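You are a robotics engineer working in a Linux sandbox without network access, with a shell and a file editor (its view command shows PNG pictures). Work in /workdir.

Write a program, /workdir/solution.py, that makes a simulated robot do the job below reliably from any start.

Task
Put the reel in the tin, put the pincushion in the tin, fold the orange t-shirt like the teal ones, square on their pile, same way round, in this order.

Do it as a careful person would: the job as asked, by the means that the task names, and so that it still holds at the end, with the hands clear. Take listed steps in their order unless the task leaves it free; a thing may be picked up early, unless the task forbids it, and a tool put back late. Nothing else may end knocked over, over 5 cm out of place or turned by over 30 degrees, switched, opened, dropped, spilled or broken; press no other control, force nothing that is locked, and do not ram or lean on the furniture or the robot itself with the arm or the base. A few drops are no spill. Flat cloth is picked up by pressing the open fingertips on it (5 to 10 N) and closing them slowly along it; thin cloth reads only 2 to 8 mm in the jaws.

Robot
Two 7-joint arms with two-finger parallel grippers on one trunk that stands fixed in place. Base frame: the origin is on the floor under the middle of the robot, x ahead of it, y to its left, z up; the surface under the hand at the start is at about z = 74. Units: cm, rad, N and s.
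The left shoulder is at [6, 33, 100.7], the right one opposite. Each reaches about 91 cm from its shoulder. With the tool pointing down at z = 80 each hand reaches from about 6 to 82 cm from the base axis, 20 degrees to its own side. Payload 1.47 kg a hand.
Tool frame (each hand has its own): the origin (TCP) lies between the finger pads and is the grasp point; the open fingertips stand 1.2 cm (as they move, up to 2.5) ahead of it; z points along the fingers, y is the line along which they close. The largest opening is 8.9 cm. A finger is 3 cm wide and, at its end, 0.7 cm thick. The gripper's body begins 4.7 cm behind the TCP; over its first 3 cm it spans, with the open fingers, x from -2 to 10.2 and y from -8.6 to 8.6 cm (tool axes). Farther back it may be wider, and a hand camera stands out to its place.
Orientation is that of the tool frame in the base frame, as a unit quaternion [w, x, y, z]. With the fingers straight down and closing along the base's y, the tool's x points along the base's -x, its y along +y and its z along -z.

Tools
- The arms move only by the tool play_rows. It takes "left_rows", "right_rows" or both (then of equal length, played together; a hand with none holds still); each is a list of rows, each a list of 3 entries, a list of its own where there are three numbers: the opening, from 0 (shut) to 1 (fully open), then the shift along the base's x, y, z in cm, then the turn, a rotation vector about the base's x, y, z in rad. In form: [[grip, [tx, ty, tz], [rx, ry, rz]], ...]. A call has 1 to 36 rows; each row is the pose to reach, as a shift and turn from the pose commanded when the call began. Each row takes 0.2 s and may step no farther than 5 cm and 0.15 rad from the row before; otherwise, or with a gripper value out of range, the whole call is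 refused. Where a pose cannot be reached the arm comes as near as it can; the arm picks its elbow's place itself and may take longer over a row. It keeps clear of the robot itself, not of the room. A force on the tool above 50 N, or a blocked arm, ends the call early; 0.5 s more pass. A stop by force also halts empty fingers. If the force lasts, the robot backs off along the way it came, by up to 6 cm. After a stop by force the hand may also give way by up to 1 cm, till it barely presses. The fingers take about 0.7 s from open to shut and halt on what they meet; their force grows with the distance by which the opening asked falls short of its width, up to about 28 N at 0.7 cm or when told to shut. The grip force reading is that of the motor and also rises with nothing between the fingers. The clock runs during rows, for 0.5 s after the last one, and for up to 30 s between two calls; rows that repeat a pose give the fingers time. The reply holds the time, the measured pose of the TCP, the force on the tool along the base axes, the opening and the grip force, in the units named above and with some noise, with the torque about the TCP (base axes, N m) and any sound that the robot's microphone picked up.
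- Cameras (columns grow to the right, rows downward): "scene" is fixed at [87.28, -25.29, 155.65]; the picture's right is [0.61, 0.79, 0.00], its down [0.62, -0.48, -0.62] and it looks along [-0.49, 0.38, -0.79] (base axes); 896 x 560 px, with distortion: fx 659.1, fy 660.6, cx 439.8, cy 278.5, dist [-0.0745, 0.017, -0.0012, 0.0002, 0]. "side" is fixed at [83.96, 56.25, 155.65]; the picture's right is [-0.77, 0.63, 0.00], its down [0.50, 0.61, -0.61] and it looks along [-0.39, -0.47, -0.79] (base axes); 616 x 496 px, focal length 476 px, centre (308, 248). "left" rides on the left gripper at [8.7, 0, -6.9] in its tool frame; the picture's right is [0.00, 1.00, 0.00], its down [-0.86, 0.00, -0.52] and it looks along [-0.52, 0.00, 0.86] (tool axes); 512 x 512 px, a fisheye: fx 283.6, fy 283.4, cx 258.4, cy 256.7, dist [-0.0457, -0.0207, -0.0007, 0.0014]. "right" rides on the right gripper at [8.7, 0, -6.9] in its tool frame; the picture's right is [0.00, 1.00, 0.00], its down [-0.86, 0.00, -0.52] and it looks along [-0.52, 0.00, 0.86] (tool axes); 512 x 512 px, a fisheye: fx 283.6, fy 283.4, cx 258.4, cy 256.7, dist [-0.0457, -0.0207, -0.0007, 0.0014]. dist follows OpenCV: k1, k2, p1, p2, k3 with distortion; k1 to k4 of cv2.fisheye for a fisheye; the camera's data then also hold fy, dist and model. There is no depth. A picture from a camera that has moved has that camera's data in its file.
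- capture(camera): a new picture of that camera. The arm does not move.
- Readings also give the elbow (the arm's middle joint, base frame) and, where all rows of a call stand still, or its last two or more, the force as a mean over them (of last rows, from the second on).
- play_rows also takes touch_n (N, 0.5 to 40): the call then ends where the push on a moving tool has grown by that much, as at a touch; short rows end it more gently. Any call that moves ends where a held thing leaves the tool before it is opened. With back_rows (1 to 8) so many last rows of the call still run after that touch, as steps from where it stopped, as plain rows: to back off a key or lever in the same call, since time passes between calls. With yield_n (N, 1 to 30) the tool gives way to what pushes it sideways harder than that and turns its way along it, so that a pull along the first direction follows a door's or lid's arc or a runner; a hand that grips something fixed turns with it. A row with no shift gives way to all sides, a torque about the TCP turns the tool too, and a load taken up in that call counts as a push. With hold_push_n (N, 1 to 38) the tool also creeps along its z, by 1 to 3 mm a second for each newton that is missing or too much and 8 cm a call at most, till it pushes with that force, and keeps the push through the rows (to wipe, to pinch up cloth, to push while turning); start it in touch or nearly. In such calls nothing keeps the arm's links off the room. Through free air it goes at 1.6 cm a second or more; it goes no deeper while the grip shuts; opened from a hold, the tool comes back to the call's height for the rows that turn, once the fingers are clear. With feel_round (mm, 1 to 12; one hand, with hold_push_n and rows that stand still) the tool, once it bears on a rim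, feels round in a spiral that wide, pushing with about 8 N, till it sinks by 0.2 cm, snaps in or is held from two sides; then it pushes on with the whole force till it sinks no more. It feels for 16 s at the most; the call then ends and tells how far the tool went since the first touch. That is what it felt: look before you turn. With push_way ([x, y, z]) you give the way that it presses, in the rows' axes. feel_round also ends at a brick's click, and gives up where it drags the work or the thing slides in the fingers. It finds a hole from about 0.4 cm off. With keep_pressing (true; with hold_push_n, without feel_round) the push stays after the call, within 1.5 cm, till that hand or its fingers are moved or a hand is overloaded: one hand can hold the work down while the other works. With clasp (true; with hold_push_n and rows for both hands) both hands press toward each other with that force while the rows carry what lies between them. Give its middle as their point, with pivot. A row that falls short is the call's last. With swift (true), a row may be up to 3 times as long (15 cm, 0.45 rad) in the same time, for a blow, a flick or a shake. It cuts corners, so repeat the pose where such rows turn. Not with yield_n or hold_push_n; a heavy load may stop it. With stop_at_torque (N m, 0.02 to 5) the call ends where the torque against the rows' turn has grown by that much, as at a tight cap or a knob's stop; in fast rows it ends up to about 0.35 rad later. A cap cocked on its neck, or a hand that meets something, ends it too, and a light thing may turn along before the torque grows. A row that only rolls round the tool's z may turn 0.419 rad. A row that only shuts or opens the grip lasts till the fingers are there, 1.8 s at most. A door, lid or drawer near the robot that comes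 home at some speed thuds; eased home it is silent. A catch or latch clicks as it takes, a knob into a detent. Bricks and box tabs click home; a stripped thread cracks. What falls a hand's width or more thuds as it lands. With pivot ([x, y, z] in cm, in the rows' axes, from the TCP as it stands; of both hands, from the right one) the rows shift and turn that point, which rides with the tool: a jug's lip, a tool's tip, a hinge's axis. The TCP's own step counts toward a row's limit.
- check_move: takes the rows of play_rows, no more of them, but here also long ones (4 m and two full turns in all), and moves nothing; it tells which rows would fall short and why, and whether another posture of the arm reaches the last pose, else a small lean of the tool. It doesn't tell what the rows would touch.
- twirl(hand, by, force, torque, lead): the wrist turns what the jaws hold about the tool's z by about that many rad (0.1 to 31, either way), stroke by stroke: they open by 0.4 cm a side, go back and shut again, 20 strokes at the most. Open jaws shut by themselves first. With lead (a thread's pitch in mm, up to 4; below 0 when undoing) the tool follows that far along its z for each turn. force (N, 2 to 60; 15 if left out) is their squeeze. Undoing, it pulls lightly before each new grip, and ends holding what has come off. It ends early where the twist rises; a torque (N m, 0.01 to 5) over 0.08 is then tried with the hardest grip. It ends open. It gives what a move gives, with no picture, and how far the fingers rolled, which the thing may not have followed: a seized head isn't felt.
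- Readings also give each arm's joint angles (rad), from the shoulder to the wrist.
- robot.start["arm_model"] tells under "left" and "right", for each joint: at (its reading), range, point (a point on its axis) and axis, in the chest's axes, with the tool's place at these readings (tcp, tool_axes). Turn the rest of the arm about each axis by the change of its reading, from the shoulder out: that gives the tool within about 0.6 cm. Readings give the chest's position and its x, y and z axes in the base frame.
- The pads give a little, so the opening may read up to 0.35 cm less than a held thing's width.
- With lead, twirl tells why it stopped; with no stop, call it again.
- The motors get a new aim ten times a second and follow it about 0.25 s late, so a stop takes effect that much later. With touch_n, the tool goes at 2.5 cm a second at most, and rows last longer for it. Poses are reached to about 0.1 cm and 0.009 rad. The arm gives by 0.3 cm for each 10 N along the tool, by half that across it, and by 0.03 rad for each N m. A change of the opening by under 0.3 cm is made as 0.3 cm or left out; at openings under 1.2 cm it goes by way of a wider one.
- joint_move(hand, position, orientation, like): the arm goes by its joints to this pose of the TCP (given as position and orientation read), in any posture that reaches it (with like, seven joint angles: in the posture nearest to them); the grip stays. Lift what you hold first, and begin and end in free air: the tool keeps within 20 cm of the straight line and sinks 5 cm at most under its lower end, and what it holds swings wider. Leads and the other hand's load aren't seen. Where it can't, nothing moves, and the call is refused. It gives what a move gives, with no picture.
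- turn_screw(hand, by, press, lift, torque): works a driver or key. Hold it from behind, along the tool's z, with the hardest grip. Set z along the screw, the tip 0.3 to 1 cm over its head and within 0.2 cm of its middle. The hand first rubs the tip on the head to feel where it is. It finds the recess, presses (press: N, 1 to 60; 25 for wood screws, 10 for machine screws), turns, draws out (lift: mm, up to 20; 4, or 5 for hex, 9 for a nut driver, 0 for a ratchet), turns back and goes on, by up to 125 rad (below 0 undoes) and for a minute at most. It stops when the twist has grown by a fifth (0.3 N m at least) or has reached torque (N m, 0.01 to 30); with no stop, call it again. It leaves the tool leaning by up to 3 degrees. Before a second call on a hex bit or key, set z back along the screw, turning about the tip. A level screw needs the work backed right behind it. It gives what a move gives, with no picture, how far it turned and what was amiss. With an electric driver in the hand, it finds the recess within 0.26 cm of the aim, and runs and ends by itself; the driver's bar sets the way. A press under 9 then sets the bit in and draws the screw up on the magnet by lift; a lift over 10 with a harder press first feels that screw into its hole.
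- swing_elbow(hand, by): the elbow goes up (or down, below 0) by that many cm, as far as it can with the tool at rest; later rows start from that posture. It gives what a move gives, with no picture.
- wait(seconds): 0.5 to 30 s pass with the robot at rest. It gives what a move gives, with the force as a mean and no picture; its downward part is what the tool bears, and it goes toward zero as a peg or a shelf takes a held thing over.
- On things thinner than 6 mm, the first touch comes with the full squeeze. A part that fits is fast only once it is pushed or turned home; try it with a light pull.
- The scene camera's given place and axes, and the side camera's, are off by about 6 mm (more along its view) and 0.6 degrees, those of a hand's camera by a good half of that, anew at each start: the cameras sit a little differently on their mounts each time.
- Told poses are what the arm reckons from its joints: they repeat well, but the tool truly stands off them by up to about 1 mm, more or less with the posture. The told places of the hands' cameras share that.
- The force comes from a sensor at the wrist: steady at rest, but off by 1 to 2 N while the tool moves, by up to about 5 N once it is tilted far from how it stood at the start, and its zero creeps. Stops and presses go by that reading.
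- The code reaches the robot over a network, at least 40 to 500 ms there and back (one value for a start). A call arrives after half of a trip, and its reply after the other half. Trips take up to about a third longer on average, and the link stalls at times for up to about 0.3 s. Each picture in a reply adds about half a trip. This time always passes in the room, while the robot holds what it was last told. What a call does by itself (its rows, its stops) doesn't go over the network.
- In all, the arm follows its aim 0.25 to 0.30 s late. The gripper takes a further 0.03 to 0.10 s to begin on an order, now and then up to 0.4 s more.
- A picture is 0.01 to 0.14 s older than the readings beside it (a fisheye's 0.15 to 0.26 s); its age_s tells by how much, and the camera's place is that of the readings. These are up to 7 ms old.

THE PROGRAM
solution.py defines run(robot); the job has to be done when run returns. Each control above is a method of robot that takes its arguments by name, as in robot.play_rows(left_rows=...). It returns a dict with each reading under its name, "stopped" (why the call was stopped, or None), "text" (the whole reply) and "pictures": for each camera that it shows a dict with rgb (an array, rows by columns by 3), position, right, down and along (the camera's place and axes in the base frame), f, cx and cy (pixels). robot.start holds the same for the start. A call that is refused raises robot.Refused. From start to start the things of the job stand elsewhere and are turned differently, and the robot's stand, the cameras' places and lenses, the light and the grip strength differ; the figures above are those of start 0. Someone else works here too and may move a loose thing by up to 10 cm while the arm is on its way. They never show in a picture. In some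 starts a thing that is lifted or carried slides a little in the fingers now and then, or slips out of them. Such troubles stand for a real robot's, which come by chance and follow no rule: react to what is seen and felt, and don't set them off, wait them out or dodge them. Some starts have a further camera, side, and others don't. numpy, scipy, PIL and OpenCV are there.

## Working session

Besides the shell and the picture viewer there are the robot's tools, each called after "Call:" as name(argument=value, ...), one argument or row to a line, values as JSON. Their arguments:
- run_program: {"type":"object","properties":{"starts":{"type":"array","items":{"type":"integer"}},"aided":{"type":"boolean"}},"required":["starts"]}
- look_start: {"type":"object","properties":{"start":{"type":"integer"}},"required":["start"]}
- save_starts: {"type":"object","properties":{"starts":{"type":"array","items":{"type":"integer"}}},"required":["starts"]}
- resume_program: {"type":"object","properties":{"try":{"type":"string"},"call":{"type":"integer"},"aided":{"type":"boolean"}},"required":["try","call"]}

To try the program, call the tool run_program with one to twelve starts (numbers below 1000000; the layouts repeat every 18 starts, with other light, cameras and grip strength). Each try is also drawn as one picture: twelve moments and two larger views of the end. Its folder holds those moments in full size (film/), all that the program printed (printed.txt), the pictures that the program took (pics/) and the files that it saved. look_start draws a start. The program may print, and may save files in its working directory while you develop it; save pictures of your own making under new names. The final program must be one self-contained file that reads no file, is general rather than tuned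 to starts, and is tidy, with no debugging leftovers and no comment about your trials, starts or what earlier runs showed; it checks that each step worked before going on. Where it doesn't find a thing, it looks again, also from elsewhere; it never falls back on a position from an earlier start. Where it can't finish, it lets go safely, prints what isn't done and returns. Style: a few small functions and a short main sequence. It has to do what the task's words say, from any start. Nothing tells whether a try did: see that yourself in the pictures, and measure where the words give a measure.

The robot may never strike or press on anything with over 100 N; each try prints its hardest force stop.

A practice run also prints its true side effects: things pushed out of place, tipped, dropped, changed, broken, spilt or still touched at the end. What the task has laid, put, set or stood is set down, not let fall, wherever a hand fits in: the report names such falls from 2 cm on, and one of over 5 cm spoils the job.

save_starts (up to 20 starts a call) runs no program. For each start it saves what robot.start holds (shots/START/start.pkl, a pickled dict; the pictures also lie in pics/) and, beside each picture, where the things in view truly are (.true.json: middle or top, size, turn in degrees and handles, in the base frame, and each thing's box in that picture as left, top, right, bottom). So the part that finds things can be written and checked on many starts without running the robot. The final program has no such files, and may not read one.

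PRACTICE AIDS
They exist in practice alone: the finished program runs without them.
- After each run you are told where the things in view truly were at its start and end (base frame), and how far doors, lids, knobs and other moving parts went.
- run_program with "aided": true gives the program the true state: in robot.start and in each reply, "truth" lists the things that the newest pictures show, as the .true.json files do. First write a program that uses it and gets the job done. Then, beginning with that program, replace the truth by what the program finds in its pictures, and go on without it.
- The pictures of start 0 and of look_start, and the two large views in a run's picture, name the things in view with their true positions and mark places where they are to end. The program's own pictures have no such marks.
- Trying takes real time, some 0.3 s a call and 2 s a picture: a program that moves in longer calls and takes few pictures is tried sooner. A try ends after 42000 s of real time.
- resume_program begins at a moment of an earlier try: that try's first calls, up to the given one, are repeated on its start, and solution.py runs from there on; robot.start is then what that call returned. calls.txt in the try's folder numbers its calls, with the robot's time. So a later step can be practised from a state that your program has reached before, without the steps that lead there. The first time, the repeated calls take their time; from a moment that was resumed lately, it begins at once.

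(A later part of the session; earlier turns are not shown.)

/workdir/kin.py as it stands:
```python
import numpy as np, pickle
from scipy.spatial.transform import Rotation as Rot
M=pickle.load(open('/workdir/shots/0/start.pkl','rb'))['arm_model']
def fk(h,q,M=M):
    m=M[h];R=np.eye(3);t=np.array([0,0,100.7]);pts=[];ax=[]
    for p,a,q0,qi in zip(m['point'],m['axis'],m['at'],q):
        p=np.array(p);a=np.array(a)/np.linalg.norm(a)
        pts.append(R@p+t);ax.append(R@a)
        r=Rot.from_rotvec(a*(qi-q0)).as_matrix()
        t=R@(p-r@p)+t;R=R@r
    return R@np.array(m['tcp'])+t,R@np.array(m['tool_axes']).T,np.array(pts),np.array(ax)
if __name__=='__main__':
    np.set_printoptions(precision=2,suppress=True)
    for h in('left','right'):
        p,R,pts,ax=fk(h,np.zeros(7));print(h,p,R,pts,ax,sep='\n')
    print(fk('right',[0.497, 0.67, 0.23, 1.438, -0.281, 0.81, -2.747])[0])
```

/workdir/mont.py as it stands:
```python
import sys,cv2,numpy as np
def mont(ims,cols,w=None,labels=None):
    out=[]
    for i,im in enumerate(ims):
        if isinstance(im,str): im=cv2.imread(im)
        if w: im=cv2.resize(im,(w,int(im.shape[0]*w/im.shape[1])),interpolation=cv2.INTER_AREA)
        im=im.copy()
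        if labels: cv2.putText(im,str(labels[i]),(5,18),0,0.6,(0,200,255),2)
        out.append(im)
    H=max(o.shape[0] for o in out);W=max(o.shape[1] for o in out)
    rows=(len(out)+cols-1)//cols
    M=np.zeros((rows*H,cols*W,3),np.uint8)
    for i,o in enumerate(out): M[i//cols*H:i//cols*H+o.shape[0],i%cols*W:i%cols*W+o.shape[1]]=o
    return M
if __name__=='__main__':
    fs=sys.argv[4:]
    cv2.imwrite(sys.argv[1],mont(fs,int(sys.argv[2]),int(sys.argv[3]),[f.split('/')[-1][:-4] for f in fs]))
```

```bash
cd /workdir && cat src/f_fold.py src/g_pile.py; cat t26.py t25.py; cat which.py exp.py res.py | head -120
```

```text
# ---------------------------------------------------------------- folding

CREASE = 8.3        # how far from the middle line the sides are folded
APART = 13.6        # how far apart the hands hold an end of the folded shirt
GRIP = 3.8          # how deep the shoulders are gripped, so that the folded sleeves are held too
OVERLAP = 1.9       # how far beyond the hem the hands take the shoulders


def half_widths(frame, cloth, sign, stations):
    return np.array([extent(frame, cloth, sign * frame.left, -sign * along) for along in stations])


def turn_in(rig, frame, edge, end, lift):
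    """Pinch a point of the shirt's side, lift it till the cloth hangs free and lay it over at end; False if missed."""
    inward, depth = -np.sign(frame.local(edge)[1]) * frame.left, 3.
    start = edge + depth * inward
    hand, half = handiest(start, start + .3 * (end - start)), gap(start, end) / 2
    camera = beside(hand, (start + end) / 2, inward)
    if not pinch(rig, {hand: (edge, inward, camera)}, depth):
        return False
    sideways, lengthways = inward * (inward @ (end - start)), frame.way * (frame.way @ (end - start))
    arc = [(.22, 0, .45 * half + 3), (.55, 0, half + 1.5 + lift), (.8, .4, .55 * half + 3 + .4 * lift), (1, 1, 1.9)]
    rig.move({hand: [touching(hand, start + over * sideways + along * lengthways, clearance, camera)
                     for over, along, clearance in arc]}, step=3)
    let_go(rig, {hand: 3.5 * inward})
    return True


def finger_fits(scene, p):
    """Whether a fingertip can come down on the table at p."""
    return scene.table.depth(p) > 1.2 and all(scene.last[name].distance(p) > 3.2 for name in ('tin', 'pile'))


def fold_sleeve(rig, scene, frame, cloth, sign):
    """Turn one side of the shirt in by its sleeve."""
    stations = np.arange(25, 37, .5)
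    widths = half_widths(frame, cloth, sign, stations)
    best = np.argmax(widths - .3 * np.abs(stations - 30))
    along, width = stations[best], widths[best]
    while width > 17 and not finger_fits(scene, frame.spot(along, sign * (width + 2))):
        width -= .3
    return turn_in(rig, frame, frame.spot(along, sign * width), frame.spot(along, sign * (2 * CREASE - width + 4.3)), 0)


def fold_corner(rig, frame, cloth, sign):
    """Turn in a corner of the hem that has not followed its sleeve."""
    q = frame.local(cloth) * (1, sign)
    along = q[np.argmax(q[:, 1] - .35 * q[:, 0]), 0] + 2.2
    width = half_widths(frame, cloth, sign, [along])[0]
    end = frame.spot(min(along, 3), sign * np.clip(16.5 - width, 2.6, 4.6))
    return turn_in(rig, frame, frame.spot(along, sign * width), end, 2)


def strip_frame(frame, cloth):
    """The frame of the shirt with its sides folded in, which lies about at the given frame."""
    box = rectangle(cloth, frame.way)
    middle = Frame(box.middle, box.way)
    return middle.moved(-extent(middle, cloth, -box.way, 0, 2))


def see_strip(scene, frame):
    cloth, _ = look_at_cloth(scene, frame.spot(22), 46, .7)
    return strip_frame(frame, cloth), cloth


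def fold_sides(rig, scene, frame, cloth):
    """Fold both sides in; returns the frame and the points of the strip."""
    folds = {-1: 0, 1: 0}
    for _ in range(9):
        sleeves = [sign for sign in folds if half_widths(frame, cloth, sign, range(24, 37)).max() > CREASE + 6]
        corners = [sign for sign in folds if half_widths(frame, cloth, sign, range(1, 10)).max() > 11.2 and folds[sign] < 2]
        if not sleeves and not corners:
            return strip_frame(frame, cloth), cloth
        for sign in sleeves or corners:
            if not (fold_sleeve(rig, scene, frame, cloth, sign) if sleeves else fold_corner(rig, frame, cloth, sign)):
                break
            folds[sign] += not sleeves
        cloth = see_strip(scene, frame)[1]
    raise Failed('the sides of the shirt are not folded in')


class Pair:
    """Both hands side by side on an end of the shirt, closing along it; the frames point away from the robot.

    A hand's camera is on its outer side if the wrist rolls so far. The wrists lean apart, the more if it doesn't.
    """

    def __init__(self, rig, frames):
        self.rig, self.sides, self.held = rig, {}, {}
        for hand in HANDS:
            roll = max(abs(angle(outward(hand, f.spot(0, SIDE[hand] * APART / 2)), SIDE[hand] * f.left)) for f in frames)
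            self.sides[hand] = SIDE[hand] if roll < 156 else -SIDE[hand]
        self.lean = .1 if self.sides == SIDE else .36

    def camera(self, hand, frame):
        return self.sides[hand] * (frame.left - self.lean * SIDE[hand] * UP)

    def take(self, frame, cloth, depth, scoop):
        """Pinch the cloth's near end; returns how far along the frame the hands hold it, or None."""
        side = APART / 2 - 3.5 * self.lean
        ends = {hand: -extent(frame, cloth, -frame.way, -SIDE[hand] * APART / 2) for hand in HANDS}
        middle = np.mean([*ends.values()])
        self.held = {hand: (end - middle, SIDE[hand] * (side - .2)) for hand, end in ends.items()}
        grips = {hand: (frame.spot(end, SIDE[hand] * side), frame.way, self.camera(hand, frame)) for hand, end in ends.items()}
        return middle + depth if pinch(self.rig, grips, depth, scoop) else None

    def carry(self, path, step=3.2):
        """Take what the hands hold through (frame, clearance, scoop, least rows); returns whether they kept it."""
        self.rig.move({hand: [(*touching(hand, frame.spot(*self.held[hand]), clearance, self.camera(hand, frame),
                                         -scoop * self.sides[hand], True), rows)
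                              for frame, clearance, scoop, rows in path] for hand in HANDS}, step=step)
        return has_cloth(self.rig, *HANDS)


def pull_in(frame):
    """How far the strip is drawn toward its collar, so that both hands reach beyond its hem."""
    pulls = np.arange(22, 5, -2)
    return float(np.interp(81, [stretch(frame, pull - OVERLAP - 3, APART) for pull in pulls], pulls))


def place_strip(rig, scene, frame, cloth):
    """Slide the strip to where its shoulders lie on the table and both hands can fold it."""
    def lacks(middle):
        strip = middle.moved(-21)
        pull = pull_in(strip)
        corners = np.array([strip.spot(along, side) for along in (0, 44) for side in (-9, 9)])
        return [5.3 - scene.table.depth(corners).min(),
                2 - space(middle.box(44, 20), scene.last['tin']),
                -7 - space(middle.moved(pull / 2 - 2).box(40 + pull, 20), scene.last['pile']),
                29 - min(gap(strip.spot(38 + pull, -SIDE[h] * APART / 2), SHOULDER[OTHER[h]]) for h in HANDS),
                stretch(strip, pull - OVERLAP - 3, APART) - 84,
                stretch(strip, 41, APART) - 80,
                stretch(strip, 39 + pull, APART) - 84]

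    for _ in range(3):
        goal = settle(frame.moved(21), lambda f: [*lacks(f), .3 * abs(frame.local(f.spot(-17))[1])])
        if max(lacks(frame.moved(21))) < 1.8 or goal.near(frame.moved(21), 1, 3):
            break
        along, side = frame.local(goal.spot(21)) - (42, 0)
        lead = 12 if along < -abs(side) else 32
        slide(rig, frame.moved(lead), goal.moved(lead - 21))
        frame, cloth = see_strip(scene, goal.moved(-21))
    return frame, cloth


def fold_across(rig, frame, cloth):
    """Draw the strip nearer and bring its shoulders over its hem; returns the frame of the folded shirt, or None."""
    pull = pull_in(frame)
    end = frame.moved(pull - OVERLAP).reversed()
    pair = Pair(rig, [end.moved(-42), end])
    grip = pair.take(end, cloth, GRIP, 6)
    if grip is None:
        return None
    back = grip - pull
    legs = [[(grip, 2), (back, 3)], [(.8 * back, 10.8), (.5 * back, 18)], [(.22 * back, 12.4)], [(0, 3.4)]]
    if not all(pair.carry([(end.moved(along), clearance, 0, 1) for along, clearance in leg]) for leg in legs):
        return None
    let_go(rig, dict.fromkeys(HANDS, 4 * end.way - .8 * UP))
    return end.moved(-8)


def fold(rig, scene, frame, cloth):
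    """Fold the flat shirt; returns the frame at the middle of the bundle, pointing to its collar."""
    frame, cloth = fold_sides(rig, scene, frame, cloth)
    for _ in range(4):
        box = rectangle(cloth, frame.way)
        if box.length < 37 or box.width > 25:
            raise Failed('the sides of the shirt did not stay folded in')
        frame, cloth = place_strip(rig, scene, frame, cloth)
        bundle = fold_across(rig, frame, cloth)
        if bundle:
            return bundle
        put_down(rig, scene)
        frame, cloth = see_strip(scene, frame)
    raise Failed('the shoulders of the shirt could not be gripped')


# ---------------------------------------------------------------- onto the pile

def see_bundle(scene, frame, under=0.):
    return see_folded(scene, frame, under + 1.2, ('orange',))


def unreachable(scene, frame):
    """What a place of a folded shirt lacks for both hands to take it up or lay it there."""
    back = frame.reversed()
    return [-1 - scene.table.depth(frame.box().outline()).min(), 1 - space(frame.box(), scene.last['tin']),
            stretch(back, 8, APART) - 79, .25 * (stretch(back, 8, APART) - 70)]


def bring_together(rig, scene, bundle, pile):
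    """Slide the pile, and if need be the folded shirt, to where both hands reach them; returns the shirt's place."""
    def pile_lacks(frame):
        crowding = 3 - space(frame.box(), bundle.box())
        return [*unreachable(scene, frame), stretch(frame.reversed(), -11, APART) - 83, .3 * crowding]

    def bundle_lacks(frame):
        fingers = np.array([frame.spot(-14, side * APART / 2) for side in (1, -1)])
        return [*unreachable(scene, frame), 2.5 - space(frame.box(), goal.box()), 3.5 - scene.table.depth(fingers).min()]

    bundle, _ = see_bundle(scene, bundle)
    goal = settle(Frame(pile.frame.origin, bundle.way), pile_lacks)
    aside = settle(bundle, bundle_lacks)
    for _ in range(3):
        if max(bundle_lacks(bundle)) < 1.5 or bundle.near(aside, 2, 10):
            break
        slide(rig, bundle, aside, .5)
        bundle, _ = see_bundle(scene, aside)
    pile.slide_to(goal, 2.5, 12)
    return see_bundle(scene, bundle)


def lay_on_pile(rig, bundle, cloth, pile):
    """Lift the folded shirt by its fold, bring its collar to the pile's, and lay it down from there."""
    pair = Pair(rig, [bundle.moved(-8), pile.moved(-8), pile.moved(11)])
    grip = pair.take(bundle, cloth, 3, 12)
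    if grip is None:
        return False
    hang, end = extent(bundle, cloth, bundle.way, 0, 9) - grip, pile.moved(grip - 1.3)
    lifted, above, high = bundle.moved(grip + 5), end.moved(hang), PILE_HEIGHT + hang + 4
    if not pair.carry([(bundle.moved(grip + 1), 6, 12, 1), (lifted, high, 12, 1), (lifted.toward(above, .5), high, 20, 1),
                       (above, high, 20, 1), (above, high, 20, 3)]):
        return False
    pair.carry([(end.moved(along), PILE_HEIGHT + clearance, scoop, 1) for along, clearance, scoop in
                [(hang - 1.5, hang - 1, 20), (.5 * hang, .5 * hang + 1.5, 20), (2, 4, 12), (0, 1.2, 12)]], 2.5)
    let_go(rig, dict.fromkeys(HANDS, 1.5 * UP - pile.way))
    return True


def misfit(frame, cloth, under):
    """The largest distance between an edge of the cloth and that of the cloth under it."""
    top, below = frame.local(cloth), frame.local(under)
    return np.abs([top.min(0) - below.min(0), top.max(0) - below.max(0)]).max()


def put_on_pile(rig, scene, bundle, pile):
    """Returns whether the shirt came to lie square on the pile."""
    for _ in range(4):
        bundle, cloth = bring_together(rig, scene, bundle, pile)
        box = rectangle(cloth, bundle.way)
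        if box.length > 30 or box.width > 27:
            raise Failed('the shirt did not stay folded')
        if lay_on_pile(rig, bundle, cloth, pile.frame):
            pile.loaded = True
            return misfit(pile.frame, see_bundle(scene, pile.frame, PILE_HEIGHT)[1], pile.cloth) < 2.8
        put_down(rig, scene)
    raise Failed('the folded shirt could not be gripped')
from tf import *
from mont import mont
import types
ims=[];labs=[]
def pics(d):
    fs=sorted([f for f in glob.glob(d+'/pics/*_right.json') if 'true' not in f],key=lambda f:int(f.split('/')[-1].split('_')[0]))
    return fs
for a in sys.argv[1:]:
    run,s=a.split(':');o=L[int(s)%18];d=f'runs/{run}_start{s}'
    tb=Table.__new__(Table);tb.inward=o['inward'];tb.near=o['near'];tb.left=across(tb.inward)
    fs=pics(d);cur=colour_curves(load(fs[0])['rgb']);prev=None
    for f in fs[8:]:
        p=load(f);p['jaws']=4.4;p['rgb']=cv2.LUT(p['rgb'],cur)
        v=Map(p,tb.spot(15,22,.4),40,.4);m=see_shirt(v,v.seen)
        if m is not None and v.area(m)>1050 and p['position'][2]>112 and p['along'][2]<-.9: break
        prev=p
    for q,c,w in((prev,tb.spot(8,11,.4),-tb.inward),(p,tb.spot(18,23,.4),-tb.left)):
        ims.append(cv2.convertScaleAbs(Map(q,c,28,28/110,rows=w,columns=across(w)).rgb[...,::-1].copy(),alpha=1.15));labs.append(f'{s} L{int(s)%18}')
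cv2.imwrite('view/a.png',mont(ims,6,None,labs))
from tf import *
from mont import mont
import types
ims=[];labs=[]
def prep(f):
    p=load(f);p['jaws']=4.4;d=f.rsplit('/',1)[0];h=f[:-5].split('_')[-1]
    p['rgb']=cv2.LUT(p['rgb'],colour_curves(load(d+'/000_'+h+'.json')['rgb']));return p
for a in sys.argv[1:]:
    run,s,n=a.split(':');o=L[int(s)%18];p=prep(f'runs/{run}_start{s}/pics/{n}_right.json')
    tb=Table.__new__(Table);tb.inward=o['inward'];tb.near=o['near'];tb.left=across(tb.inward)
    sc=types.SimpleNamespace(table=tb,picture=p,view=lambda *a:p,last={'tin':Thing(np.array([82.5,-5.4,77]),np.array([0,1.,0]),13,10)})
    lane=Frame(tb.spot(39,23),-tb.left)
    cloth,rim=look_at_cloth(sc,lane.spot(24))
    fr=fit(FLAT,rim,lane);q=fr.local(rim);body=np.abs(outside(FLAT,q[q[:,0]<22]))
    print(a,lies_flat(sc,fr,cloth,rim),len(body),np.percentile(body,85).round(2),[round(extent(fr,cloth,fr.way,s,2),1) for s in(-6,6)],'s%.1f d%.1f a%.0f'%(fr.origin@tb.left,tb.depth(fr.origin),angle(tb.inward,fr.way)),[half_widths(fr,cloth,s,range(24,37)).max().round(1) for s in(1,-1)])
    v=Map(p,at(fr.spot(22),74.4),30,.15,rows=fr.way,columns=fr.left);im=v.rgb[...,::-1].copy()
    P=np.concatenate([FLAT,FLAT[::-1]*(1,-1)]);cv2.polylines(im,[((P-(22,0)+30)/.15)[:,::-1].astype(int)],True,(255,255,255),1);ims.append(im);labs.append(a)
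cv2.imwrite('view/a.png',mont(ims,3,None,labs))
WHICH={(39.74, 23.71, 108.97): 0, (37.83, 26.69, 106.56): 1, (46.1, -4.05, 97.48): 2, (38.13, 52.19, 110.51): 3, (46.26, -1.21, 103.63): 4, (37.47, 27.2, 110.48): 5, (41.91, 19.74, 101.53): 6, (49.62, 30.4, 101.66): 7, (41.04, 49.24, 108.72): 8, (43.5, 15.67, 105.31): 9, (48.36, 41.55, 102.19): 10, (45.52, -8.29, 99.76): 11, (40.27, 22.82, 105.77): 12, (38.64, 42.9, 105.39): 13, (41.6, 48.78, 105.79): 14, (38.33, 25.85, 105.91): 15, (44.21, 13.63, 106.52): 16, (44.2, 29.98, 104.23): 17}
def which(robot): return min(WHICH.items(), key=lambda kv: np.linalg.norm(np.array(kv[0])-robot.start["left_position"]))[1]

def press_slide(rig, here, there, top, force, jaws=OPEN, step=2):
    hand = nearest_hand(here.origin, there.origin)
    far = max(here, there, key=lambda frame: gap(frame.origin, SHOULDER[hand]))
    camera = angle(far.way, outward(hand, far.origin))
    def pose(frame, clearance):
        p, turn, _ = touching(hand, frame.origin, top + clearance, turned(frame.way, camera))
        return p + 1.2 * turn.apply(UP), turn, jaws
    rig.reach({hand: pose(here, 6)})
    free = rig.force(hand)[2]
    rig.move({hand: pose(here, 2)})
    low = pose(here, 0)[0]
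    rig.move({hand: (low - .9 * UP, None, None)}, step=.5, touch_n=3)
    clearance = rig.place(hand)[2] - low[2] - (force - rig.force(hand)[2] + free) / 22
    count = 2 + int(gap(here.origin, there.origin) / 6 + abs(angle(here.way, there.way)) / 25)
    rig.move({hand: [pose(here.toward(there, share), clearance) for share in np.linspace(0, 1, count)]}, step=step)
    log('M force', r1(rig.force(hand)), 'clear', r1(clearance))
    rig.move({hand: (rig.place(hand) + 6 * UP, None, None)})

def run(robot):
    rig = Rig(robot); scene = Scene(rig); i = which(robot)
    force = {0: 6, 1: 12, 6: 20, 16: 9}[i]
    p = scene.find('pile'); home = Frame(p.middle, p.way); log('M start', rel(home), teal(home))
    goal = Frame(home.origin + np.array([-14, -6, 0]), turned(home.way, -25))
    for a, b in ((home, goal), (goal, home)):
        press_slide(rig, a, b, 4.2, force)
        scene.view(b.origin, 40); log('M moved', force, teal(b))
    rig.move({hand: rig.rest(hand) for hand in HANDS})

# ---- resume harness
import os
def T(rig):
    rig.picture('scene'); t = shirt_truth(rig)
    return (np.array(t['own_corners']), np.array(t['neck'])) if t else (None, None)
def claim():
    if os.environ.get('VAR'): return int(os.environ['VAR'])
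    for k in range(99):
        try: os.mkdir(f'/workdir/claims/{k}'); return k
        except FileExistsError: pass
def known_scene(rig, layout):
    o = pickle.load(open('/workdir/layouts.pkl','rb'))[layout]
    scene = Scene.__new__(Scene); scene.rig = rig; scene.picture = None
    tb = scene.table = Table.__new__(Table); tb.inward = o['inward']; tb.near = o['near']; tb.left = across(tb.inward)
    scene.last = {n: Thing(*o[n]) for n in ('tin','pile')}; scene.last['shirt'] = None
    return scene
```

```bash
cd /workdir && for d in runs/*_start*; do s=${d##*start}; l=$((s%18)); if [ $l = 4 ]; then echo -n "$d "; fi; done; echo; ls old
```

```text
runs/006_start4 runs/009_start4 runs/016_start4 runs/017_start22 runs/018_start40 runs/019_start58 runs/024_start76 runs/024_start94 runs/025_start112 runs/025_start130 runs/025_start148 
d_air007.py
e_air008.py
e_fold007.py
exp007.py
exp007b.py
exp008.py
exp009.py
exp012.py
exp013.py
final025.py
src013
src014
src016
src017
src018
src019
src024
src025
src025pre
```

```bash
cd /workdir && for r in 016 017 018 019 020 021 022 023 024 025; do for d in runs/${r}_start*; do s=${d##*start}; l=$((s%18)); if [ $l = 4 ] || [ $l = 2 ] || [ $l = 11 ]; then echo -n "$d(L$l) "; fi; done; done; echo
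```

```text
runs/016_start2(L2) runs/016_start4(L4) runs/017_start20(L2) runs/017_start22(L4) runs/017_start29(L11) runs/018_start38(L2) runs/018_start40(L4) runs/019_start56(L2) runs/019_start58(L4) runs/019_start65(L11) bash: *: arithmetic syntax error: operand expected (error token is "*")
```

```bash
cd /workdir && python3 t26.py 016:4 017:22 018:40 019:58 025:112 025:130 025:148 024:76 024:94 2>&1 | tail; ls runs/025_start112 runs/025_start112/pics | head -80
```

```text
runs/025_start112:
calls.txt
film
film.png
pics
printed.txt
solution.py

runs/025_start112/pics:
000_left.json
000_left.png
000_right.json
000_right.png
000_scene.json
000_scene.png
000_side.json
000_side.png
004_left.json
004_left.png
005_right.json
005_right.png
007_right.json
007_right.png
009_right.json
009_right.png
012_right.json
012_right.png
013_right.json
013_right.png
015_right.json
015_right.png
022_right.json
022_right.png
030_right.json
030_right.png
032_right.json
032_right.png
034_right.json
034_right.png
037_right.json
037_right.png
039_right.json
039_right.png
040_right.json
040_right.png
042_right.json
042_right.png
049_right.json
049_right.png
058_right.json
058_right.png
060_right.json
060_right.png
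062_left.json
062_left.png
065_right.json
065_right.png
068_left.json
068_left.png
070_right.json
070_right.png
073_right.json
073_right.png
075_right.json
075_right.png
078_right.json
078_right.png
080_right.json
080_right.png
089_right.json
089_right.png
092_left.json
092_left.png
094_right.json
094_right.png
096_right.json
096_right.png
104_right.json
104_right.png
111_right.json
```

View /workdir/view/a.png

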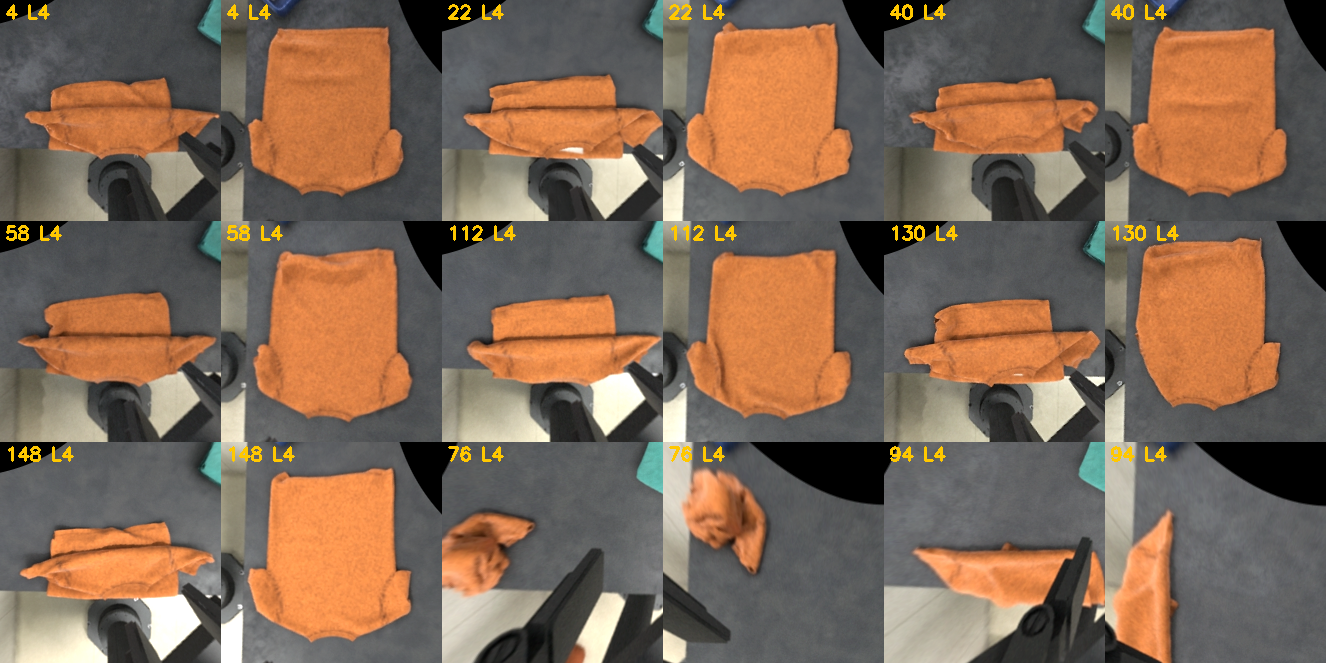

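```bash
cd /workdir && cat tf.py | head -40; cat dry.py; cat fake.py | head -150
```

```text
"""tf.py out pattern... : flat pictures with the fitted outline"""
import sys,os,glob,json,pickle,numpy as np,cv2,re
from mont import mont
G={};src=''.join(open(f).read() for f in sorted(glob.glob('/workdir/src/[a-z]_*.py')));exec(src,G);globals().update({k:v for k,v in G.items() if k[0]!='_'})
L=pickle.load(open('/workdir/layouts.pkl','rb'))
def load(f):
    p=json.load(open(f));p['rgb']=cv2.imread(f[:-5]+'.png')[...,::-1].copy();return p
class Sc:
    def view(s,*a):return s.picture
def flats(pats):
  for d in sum([sorted(glob.glob('/workdir/runs/'+p)) for p in pats],[]):
    s=int(d.split('start')[1]);o=L[s%18];fs=sorted(glob.glob(d+'/c[0-9]*t.json'))
    ms=[f for f in fs if 'lay_out' in ' '.join(json.load(open(f))['who'])]
    if not ms: continue
    p=load(ms[-1]);T=p['truth']
    if not T: continue
    sc=Sc();sc.picture=p;tb=sc.table=Table.__new__(Table);tb.inward=o['inward'];tb.left=across(tb.inward);tb.near=o['near'];sc.last={'tin':Thing(np.array([0,0,0.]),tb.inward,1,1)}
    oc=np.array(T['own_corners']);h=(oc[0]+oc[1])/2;tf=Frame(h,np.array(T['neck'])-h)
    cloth,rim=look_at_cloth(sc,tf.spot(22))
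    yield s,sc,p,T,tf,cloth,rim
if __name__=='__main__':
  ims=[];labs=[]
  for s,sc,p,T,tf,cloth,rim in flats(sys.argv[2:]):
    fr=fit(FLAT,rim,tf)
    if 'aim_at_collar' in G: fr=aim_at_collar(fr,cloth)
    v=Map(p,at(fr.spot(21),74.4),28,.25,rows=fr.way,columns=fr.left);im=v.rgb[...,::-1].copy()
    px=lambda q:tuple(((np.array(q)-v.origin)@v.axes.T/v.cell).astype(int)[::-1].tolist())
    ol=np.concatenate([FLAT,FLAT[::-1]*(1,-1)])
    cv2.polylines(im,[np.array([px(fr.spot(*q)) for q in ol])],True,(255,255,255),1)
    cv2.line(im,px(fr.spot(30)),px(fr.spot(48)),(255,255,255),1);cv2.circle(im,px(T['neck']),3,(255,0,0),-1)
    print(s,np.round(fr.local(np.array(T['neck'])),1),end='; ')
    ims.append(im);labs.append(str(s))
  cv2.imwrite(sys.argv[1],mont(ims,7,None,labs))
import sys,os,pickle,numpy as np
sys.path.insert(0,'/workdir');D=f'/tmp/dry{os.getpid()%1 if not os.environ.get("D") else os.environ["D"]}';os.makedirs(D,exist_ok=True);os.chdir(D)
from fake import Fake
import json,glob
L=pickle.load(open('/workdir/layouts.pkl','rb'))
src=open('/workdir/solution.py').read();V=os.environ.get('V')
for i in map(int,sys.argv[1:]):
    G={};exec(compile(src,'solution.py','exec'),G);o=L[i];R=Fake(i);Frame=G['Frame'];at=G['at']
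    tb=G['Table'].__new__(G['Table']);tb.inward=o['inward'];tb.near=o['near'];tb.left=G['across'](tb.inward);G['Table']=lambda p:tb
    things={n:G['Thing'](*o[n]) for n in('tin','pile')};G['put_in_tin']=lambda *a:None
    if things['pile'].way@tb.inward<0: things['pile'].way=-things['pile'].way
    sh=[t for f in glob.glob(f'/workdir/shots/{i}/pics/*.true.json') for t in json.load(open(f))['things'] if t['name'].startswith('orange')][0]
    things['shirt']=G['Thing'](np.array(sh['centre']),tb.inward,20,20)
    import copy
    def find(s,n,hand=None):
        for k in things: s.last[k]=s.last.get(k) or copy.deepcopy(things[k])
        s.last[n]=copy.deepcopy(things[n]);s.view(things[n].middle,40,hand);return s.last[n]
    G['Scene'].find=find;G['see']=lambda n,*a,**k:copy.deepcopy(things.get(n))
    S={'f':None,'poly':np.array(sh['corners']),'half':None,'z':.5}
    def wrap(name,after=None,before=None):
        f=G[name]
        def g(*a,**k):
            if before: before(*a,**k)
            r=f(*a,**k)
            if after: after(r,*a,**k)
            return r
        G[name]=g
    def paint():
        pl=things['pile'];T=[(np.array([pl.middle*[1,1,0]+[0,0,78]+pl.way*a*11.4+G['across'](pl.way)*b*9.4 for a,b in((1,1),(1,-1),(-1,-1),(-1,1))]),(60,170,160))]
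        if S['f'] is None: return T+[(S['poly'],(200,100,40))]
        l,r=S['half'];P=np.array([S['f'].spot(a,b)+[0,0,S['z']] for a,b in np.concatenate([l,r[::-1]*(1,-1)])])
        return T+[(P,(200,100,40))]
    R.paint=paint
    def rel(f): return f'(s{f.origin@tb.left:.0f} d{tb.depth(f.origin):.0f} a{G["angle"](tb.inward,f.way):.0f})'
    def tin_after(r,rig,scene,goal): print('  tin',(at(goal-things['tin'].middle,0)@np.array([tb.left,tb.inward]).T).round(0));things['tin'].middle=goal.copy()
    wrap('slide_tin',tin_after)
    def lanes(r,scene): S['first'],S['lane']=r;print('  lanes',rel(r[0]),rel(r[1]),'short',G['shortfall'](r[1]),'pile',rel(Frame(things['pile'].middle,things['pile'].way)))
    wrap('choose_lanes',lanes)
    def ff(scene,toward=None):
        if toward is not None: return S['first'].spot(39,0),toward
        scene.find('shirt');s=np.array(sh['own_corners'][3]);w=G['level'](s-sh['centre']);return at(s,75)-w*.5,w
    G['find_flap']=ff
    def tip_before(rig,top): S['f']=None;S['poly']=[top,top+[-5,8,-30],top+[-1,-1,-39],top+[3,-8,-30]]
    wrap('lowest_tip',lambda r,*a:V and print('  tip err',None if r is None else (r-S['poly'][2]).round(1)),tip_before)
    F=G['FLAT'];N=np.array([(0,9.8),(43,9.2),(41,0)]);B=np.array([(-11,9.8),(11,9.3)])
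    def opened(r,rig,scene,lane,toward):
        far=max(d for d in range(1,32) if G['stretch'](Frame(lane.spot(45.5,2.5),tb.inward).moved(d).reversed(),0,45)<88 or d==1)
        S['f']=Frame(lane.spot(45.5-min(far-8,22)-0,-2),G['turned'](lane.way,5));h=np.array([(0,15.5),(14,16),(16,22),(20,20)]);S['half']=[h,h]
    wrap('open_by_sleeves',opened)
    def laid(r,rig,table,corners,now,lane): S['f']=Frame(lane.spot(G['shortfall'](lane)+.6,.5),G['turned'](lane.way,2));S['half']=[F,F]
    wrap('lay_by_hem',laid)
    tb.free_to_right=lambda *a:[23,21,22,35,26,28.5,24,34,33,28,18.5,29,28.5,18.5,36,23.5,31.5,19][i]
    def slid(r,rig,here,there,top=0,force=5):
        if top>3: things['pile']=G['Thing'](there.spot(*here.local(things['pile'].middle)),G['turned'](things['pile'].way,.95*G['angle'](here.way,there.way)),22.9,18.9)
        if top<3 or top>4.5: q=here.local(S['f'].origin);S['f']=Frame(there.spot(*q),G['turned'](S['f'].way,.95*G['angle'](here.way,there.way)))
        print('  slide',top,rel(here),rel(there))
    wrap('slide',slid)
    def side(r,rig,table,frame,cloth,sign): S['half'][sign<0]=N if sign<0 else np.array([(0,8),(5,14.5),(20,9),(43,9.2),(41,0)])
    wrap('fold_sleeve',side)
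    def corner(r,rig,frame,cloth,sign): S['half'][sign<0]=N
    wrap('fold_corner',corner)
    def acr(r,rig,frame,cloth): print('  across',rel(frame),'pull',round(G['pull_in'](frame)),rel(r));S['f']=r;S['half']=[B,B];S['z']=1.2
    wrap('fold_across',acr)
    def drawn(r,rig,frame,cloth,pile): S['f']=Frame(pile.spot(*S.get('off',(0,0))),pile.way);S['z']=5.4;print('  lay',rel(frame),rel(pile),'space',round(G['space'](frame.box(),pile.box()),1),'radii',[round(G['stretch'](f.reversed(),a,13.6)) for f,a in((frame,8),(pile,-11),(pile,8))])
    wrap('lay_on_pile',drawn)
    if os.environ.get('S'): wrap('settle',lambda r,f,lacks:print('    settle',rel(f),np.round(lacks(f),1),'->',rel(r),np.round(lacks(r),1)))
    print('==',i)
    G['run'](R);G['LOG'].flush();print('  t',round(R.t))
    prev=''
    for l in open('log.txt'):
        if '!!' in l: print('   ',prev[:62].split('t=')[0],l.strip()[5:170])
        elif l[0]!='#' and 'TEXT' not in l and V: print('    ',l.strip())
        prev=l
"""offline stand-in: DLS IK, synthetic pictures of flat polygons"""
import numpy as np, pickle, cv2, copy
from scipy.spatial.transform import Rotation as Rot
import kin
LIM=np.array(kin.M['left']['range'])
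def ik(h,q,p,R,iters=12):
    q=np.array(q,float)
    for i in range(iters):
        t,A,pts,ax=kin.fk(h,q)
        e=np.r_[(p-t)/100,.3*Rot.from_matrix(R@A.T).as_rotvec()]
        J=np.r_[np.cross(ax,(t-pts)/100).T,.3*ax.T]
        Ji=J.T@np.linalg.inv(J@J.T+2e-4*np.eye(6))
        g=np.zeros(7);g[2]=-.03*q[2]
        near=np.maximum(q-(LIM[:,1]-.4),0)+np.minimum(q-(LIM[:,0]+.4),0);g-=.3*near
        d=Ji@e+(np.eye(7)-Ji@J)@g
        q=np.clip(q+d*min(1,.25/abs(d).max()),LIM[:,0],LIM[:,1])
        if i>2 and np.linalg.norm(e)<5e-4:break
    t,A,pts,ax=kin.fk(h,q)
    return q,np.linalg.norm(t-p),Rot.from_matrix(R@A.T).magnitude()
def seg(a,b,c,d):
    s=np.linspace(0,1,9)[:,None];P=a+(b-a)*s;Q=c+(d-c)*s
    return np.linalg.norm(P[:,None]-Q[None],axis=-1).min()
def links(h,q):
    t,A,pts,ax=kin.fk(h,q);w=t-24.7*A[:,2]-7.6*(pts[6]-pts[5]-((pts[6]-pts[5])@A[:,2])*A[:,2])/7.6
    el=pts[3];f=t-24.7*A[:,2]
    return [(pts[1],el,6),(el,pts[5],5),(pts[5],f,5),(f,t-6*A[:,2],5.5),(t-6*A[:,2],t,2.5),(t-7*A[:,2],t-7*A[:,2]+10*A[:,0],2.5)]
class Fake:
    class Refused(Exception):pass
    def __init__(s,i,verbose=True):
        D=pickle.load(open(f'/workdir/shots/{i}/start.pkl','rb'));s.start=D;s.v=verbose
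        s.q={h:np.array(D[h+'_joint angles']) for h in('left','right')};s.g={h:1. for h in s.q};s.t=0;s.held=.3;s.paint=None;s.truth=None;s.bad=[]
        s.cmd={h:kin.fk(h,s.q[h])[:2] for h in s.q}
    def read(s,text=''):
        r={'clock':s.t,'stopped':None,'text':text,'truth':s.truth,'pictures':{}}
        for h in s.q:
            t,A,pts,ax=kin.fk(h,s.q[h])
            r.update({h+'_position':t.tolist(),h+'_orientation':np.roll(Rot.from_matrix(A).as_quat(),1).tolist(),h+'_opening':max(s.g[h]*8.88,s.held),h+'_contact_force':[0,0,0],h+'_joint angles':s.q[h].tolist(),h+'_elbow':pts[3].tolist(),h+'_finger_force':0})
        return r
    def play_rows(s,left_rows=None,right_rows=None,**o):
        rows={h:r for h,r in(('left',left_rows),('right',right_rows)) if r};n=len(next(iter(rows.values())));assert 1<=n<=36 and all(len(r)==n for r in rows.values())
        base=dict(s.cmd);msg=[];Q={h:[] for h in rows};dmin=(99,);k3=3 if o.get('swift') else 1
        for k in range(n):
            for h,r in rows.items():
                g,d,w=r[k];p=base[h][0]+d;R=Rot.from_rotvec(w).as_matrix()@base[h][1]
                assert np.linalg.norm(p-s.cmd[h][0])<=5.001*k3,'step';assert Rot.from_matrix(R@s.cmd[h][1].T).magnitude()<=.1501*k3,'turn'
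                q,ep,er=ik(h,s.q[h],p,R,25);jump=abs(q-s.q[h]).max();s.q[h]=q;s.cmd[h]=(p,R);s.g[h]=g;Q[h].append(q)
                if ep>.5 or er>.04:msg.append(f'{h} short row {k} {ep:.1f} {er:.2f}')
                if jump>.5:msg.append(f'{h} jump {jump:.1f} row {k}')
            A,B=links('left',s.q['left']),links('right',s.q['right'])
            dmin=min(dmin,min((seg(a,b,c,d)-r1-r2,i,j,k) for i,(a,b,r1) in enumerate(A) for j,(c,d,r2) in enumerate(B)))
        s.t+=.2*n+.5
        if msg and __import__('os').environ.get('Q'): print({h:np.round(Q[h],1) for h in Q})
        for h in rows:
            q=np.array(Q[h])
            if abs(q[:,2]).max()>.8 or q[:,3].max()>2.8 or q[:,5].min()<-1 or abs(q[:,4]).max()>1.5 or abs(q[:,6]).max()>2.7:
                msg.append(f'{h} q3 {abs(q[:,2]).max():.1f} q4 {q[:,3].max():.2f} q5 {abs(q[:,4]).max():.1f} q6 {q[:,5].min():.1f} q7 {abs(q[:,6]).max():.1f}')
        if dmin[0]<1.5:msg.append(f'arms {dmin[0]:.0f} L{dmin[1]} R{dmin[2]} row{dmin[3]}')
        return s.read('\n'.join('!! '+m for m in msg[:2]+msg[2:][-2:]))
    def joint_move(s,hand,position,orientation,like=None):
        R=Rot.from_quat(np.roll(orientation,-1)).as_matrix();s.q[hand]=ik(hand,like,np.array(position),R,50)[0];s.cmd[hand]=(np.array(position),R);s.t+=3;return s.read()
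    def swing_elbow(s,hand,by): s.t+=1;return s.read('!! swing')
    def wait(s,seconds): s.t+=seconds;return s.read()
    def capture(s,camera):
        c=dict(s.start['pictures'][camera])
        if camera in s.q:
            t,A,_,_=kin.fk(camera,s.q[camera]);c.update(position=(t+A@[8.7,0,-6.9]).tolist(),right=(A@[0,1,0]).tolist(),down=(A@[-.857,0,-.515]).tolist(),along=(A@[-.515,0,.857]).tolist())
        im=np.full_like(c['rgb'],70)
        from cam import project
        for P,col in (s.paint() if s.paint else []):
            P=np.array(P,float);P=np.concatenate([np.linspace(a,b,12) for a,b in zip(P,np.roll(P,-1,0))]);u,v=project(c,P);ok=u>-900
            if ok.sum()>2:cv2.fillPoly(im,[np.stack([u,v],1)[ok].round().astype('i4')],col)
        c['rgb']=im;return {'pictures':{camera:c},'truth':s.truth,'text':''}
```

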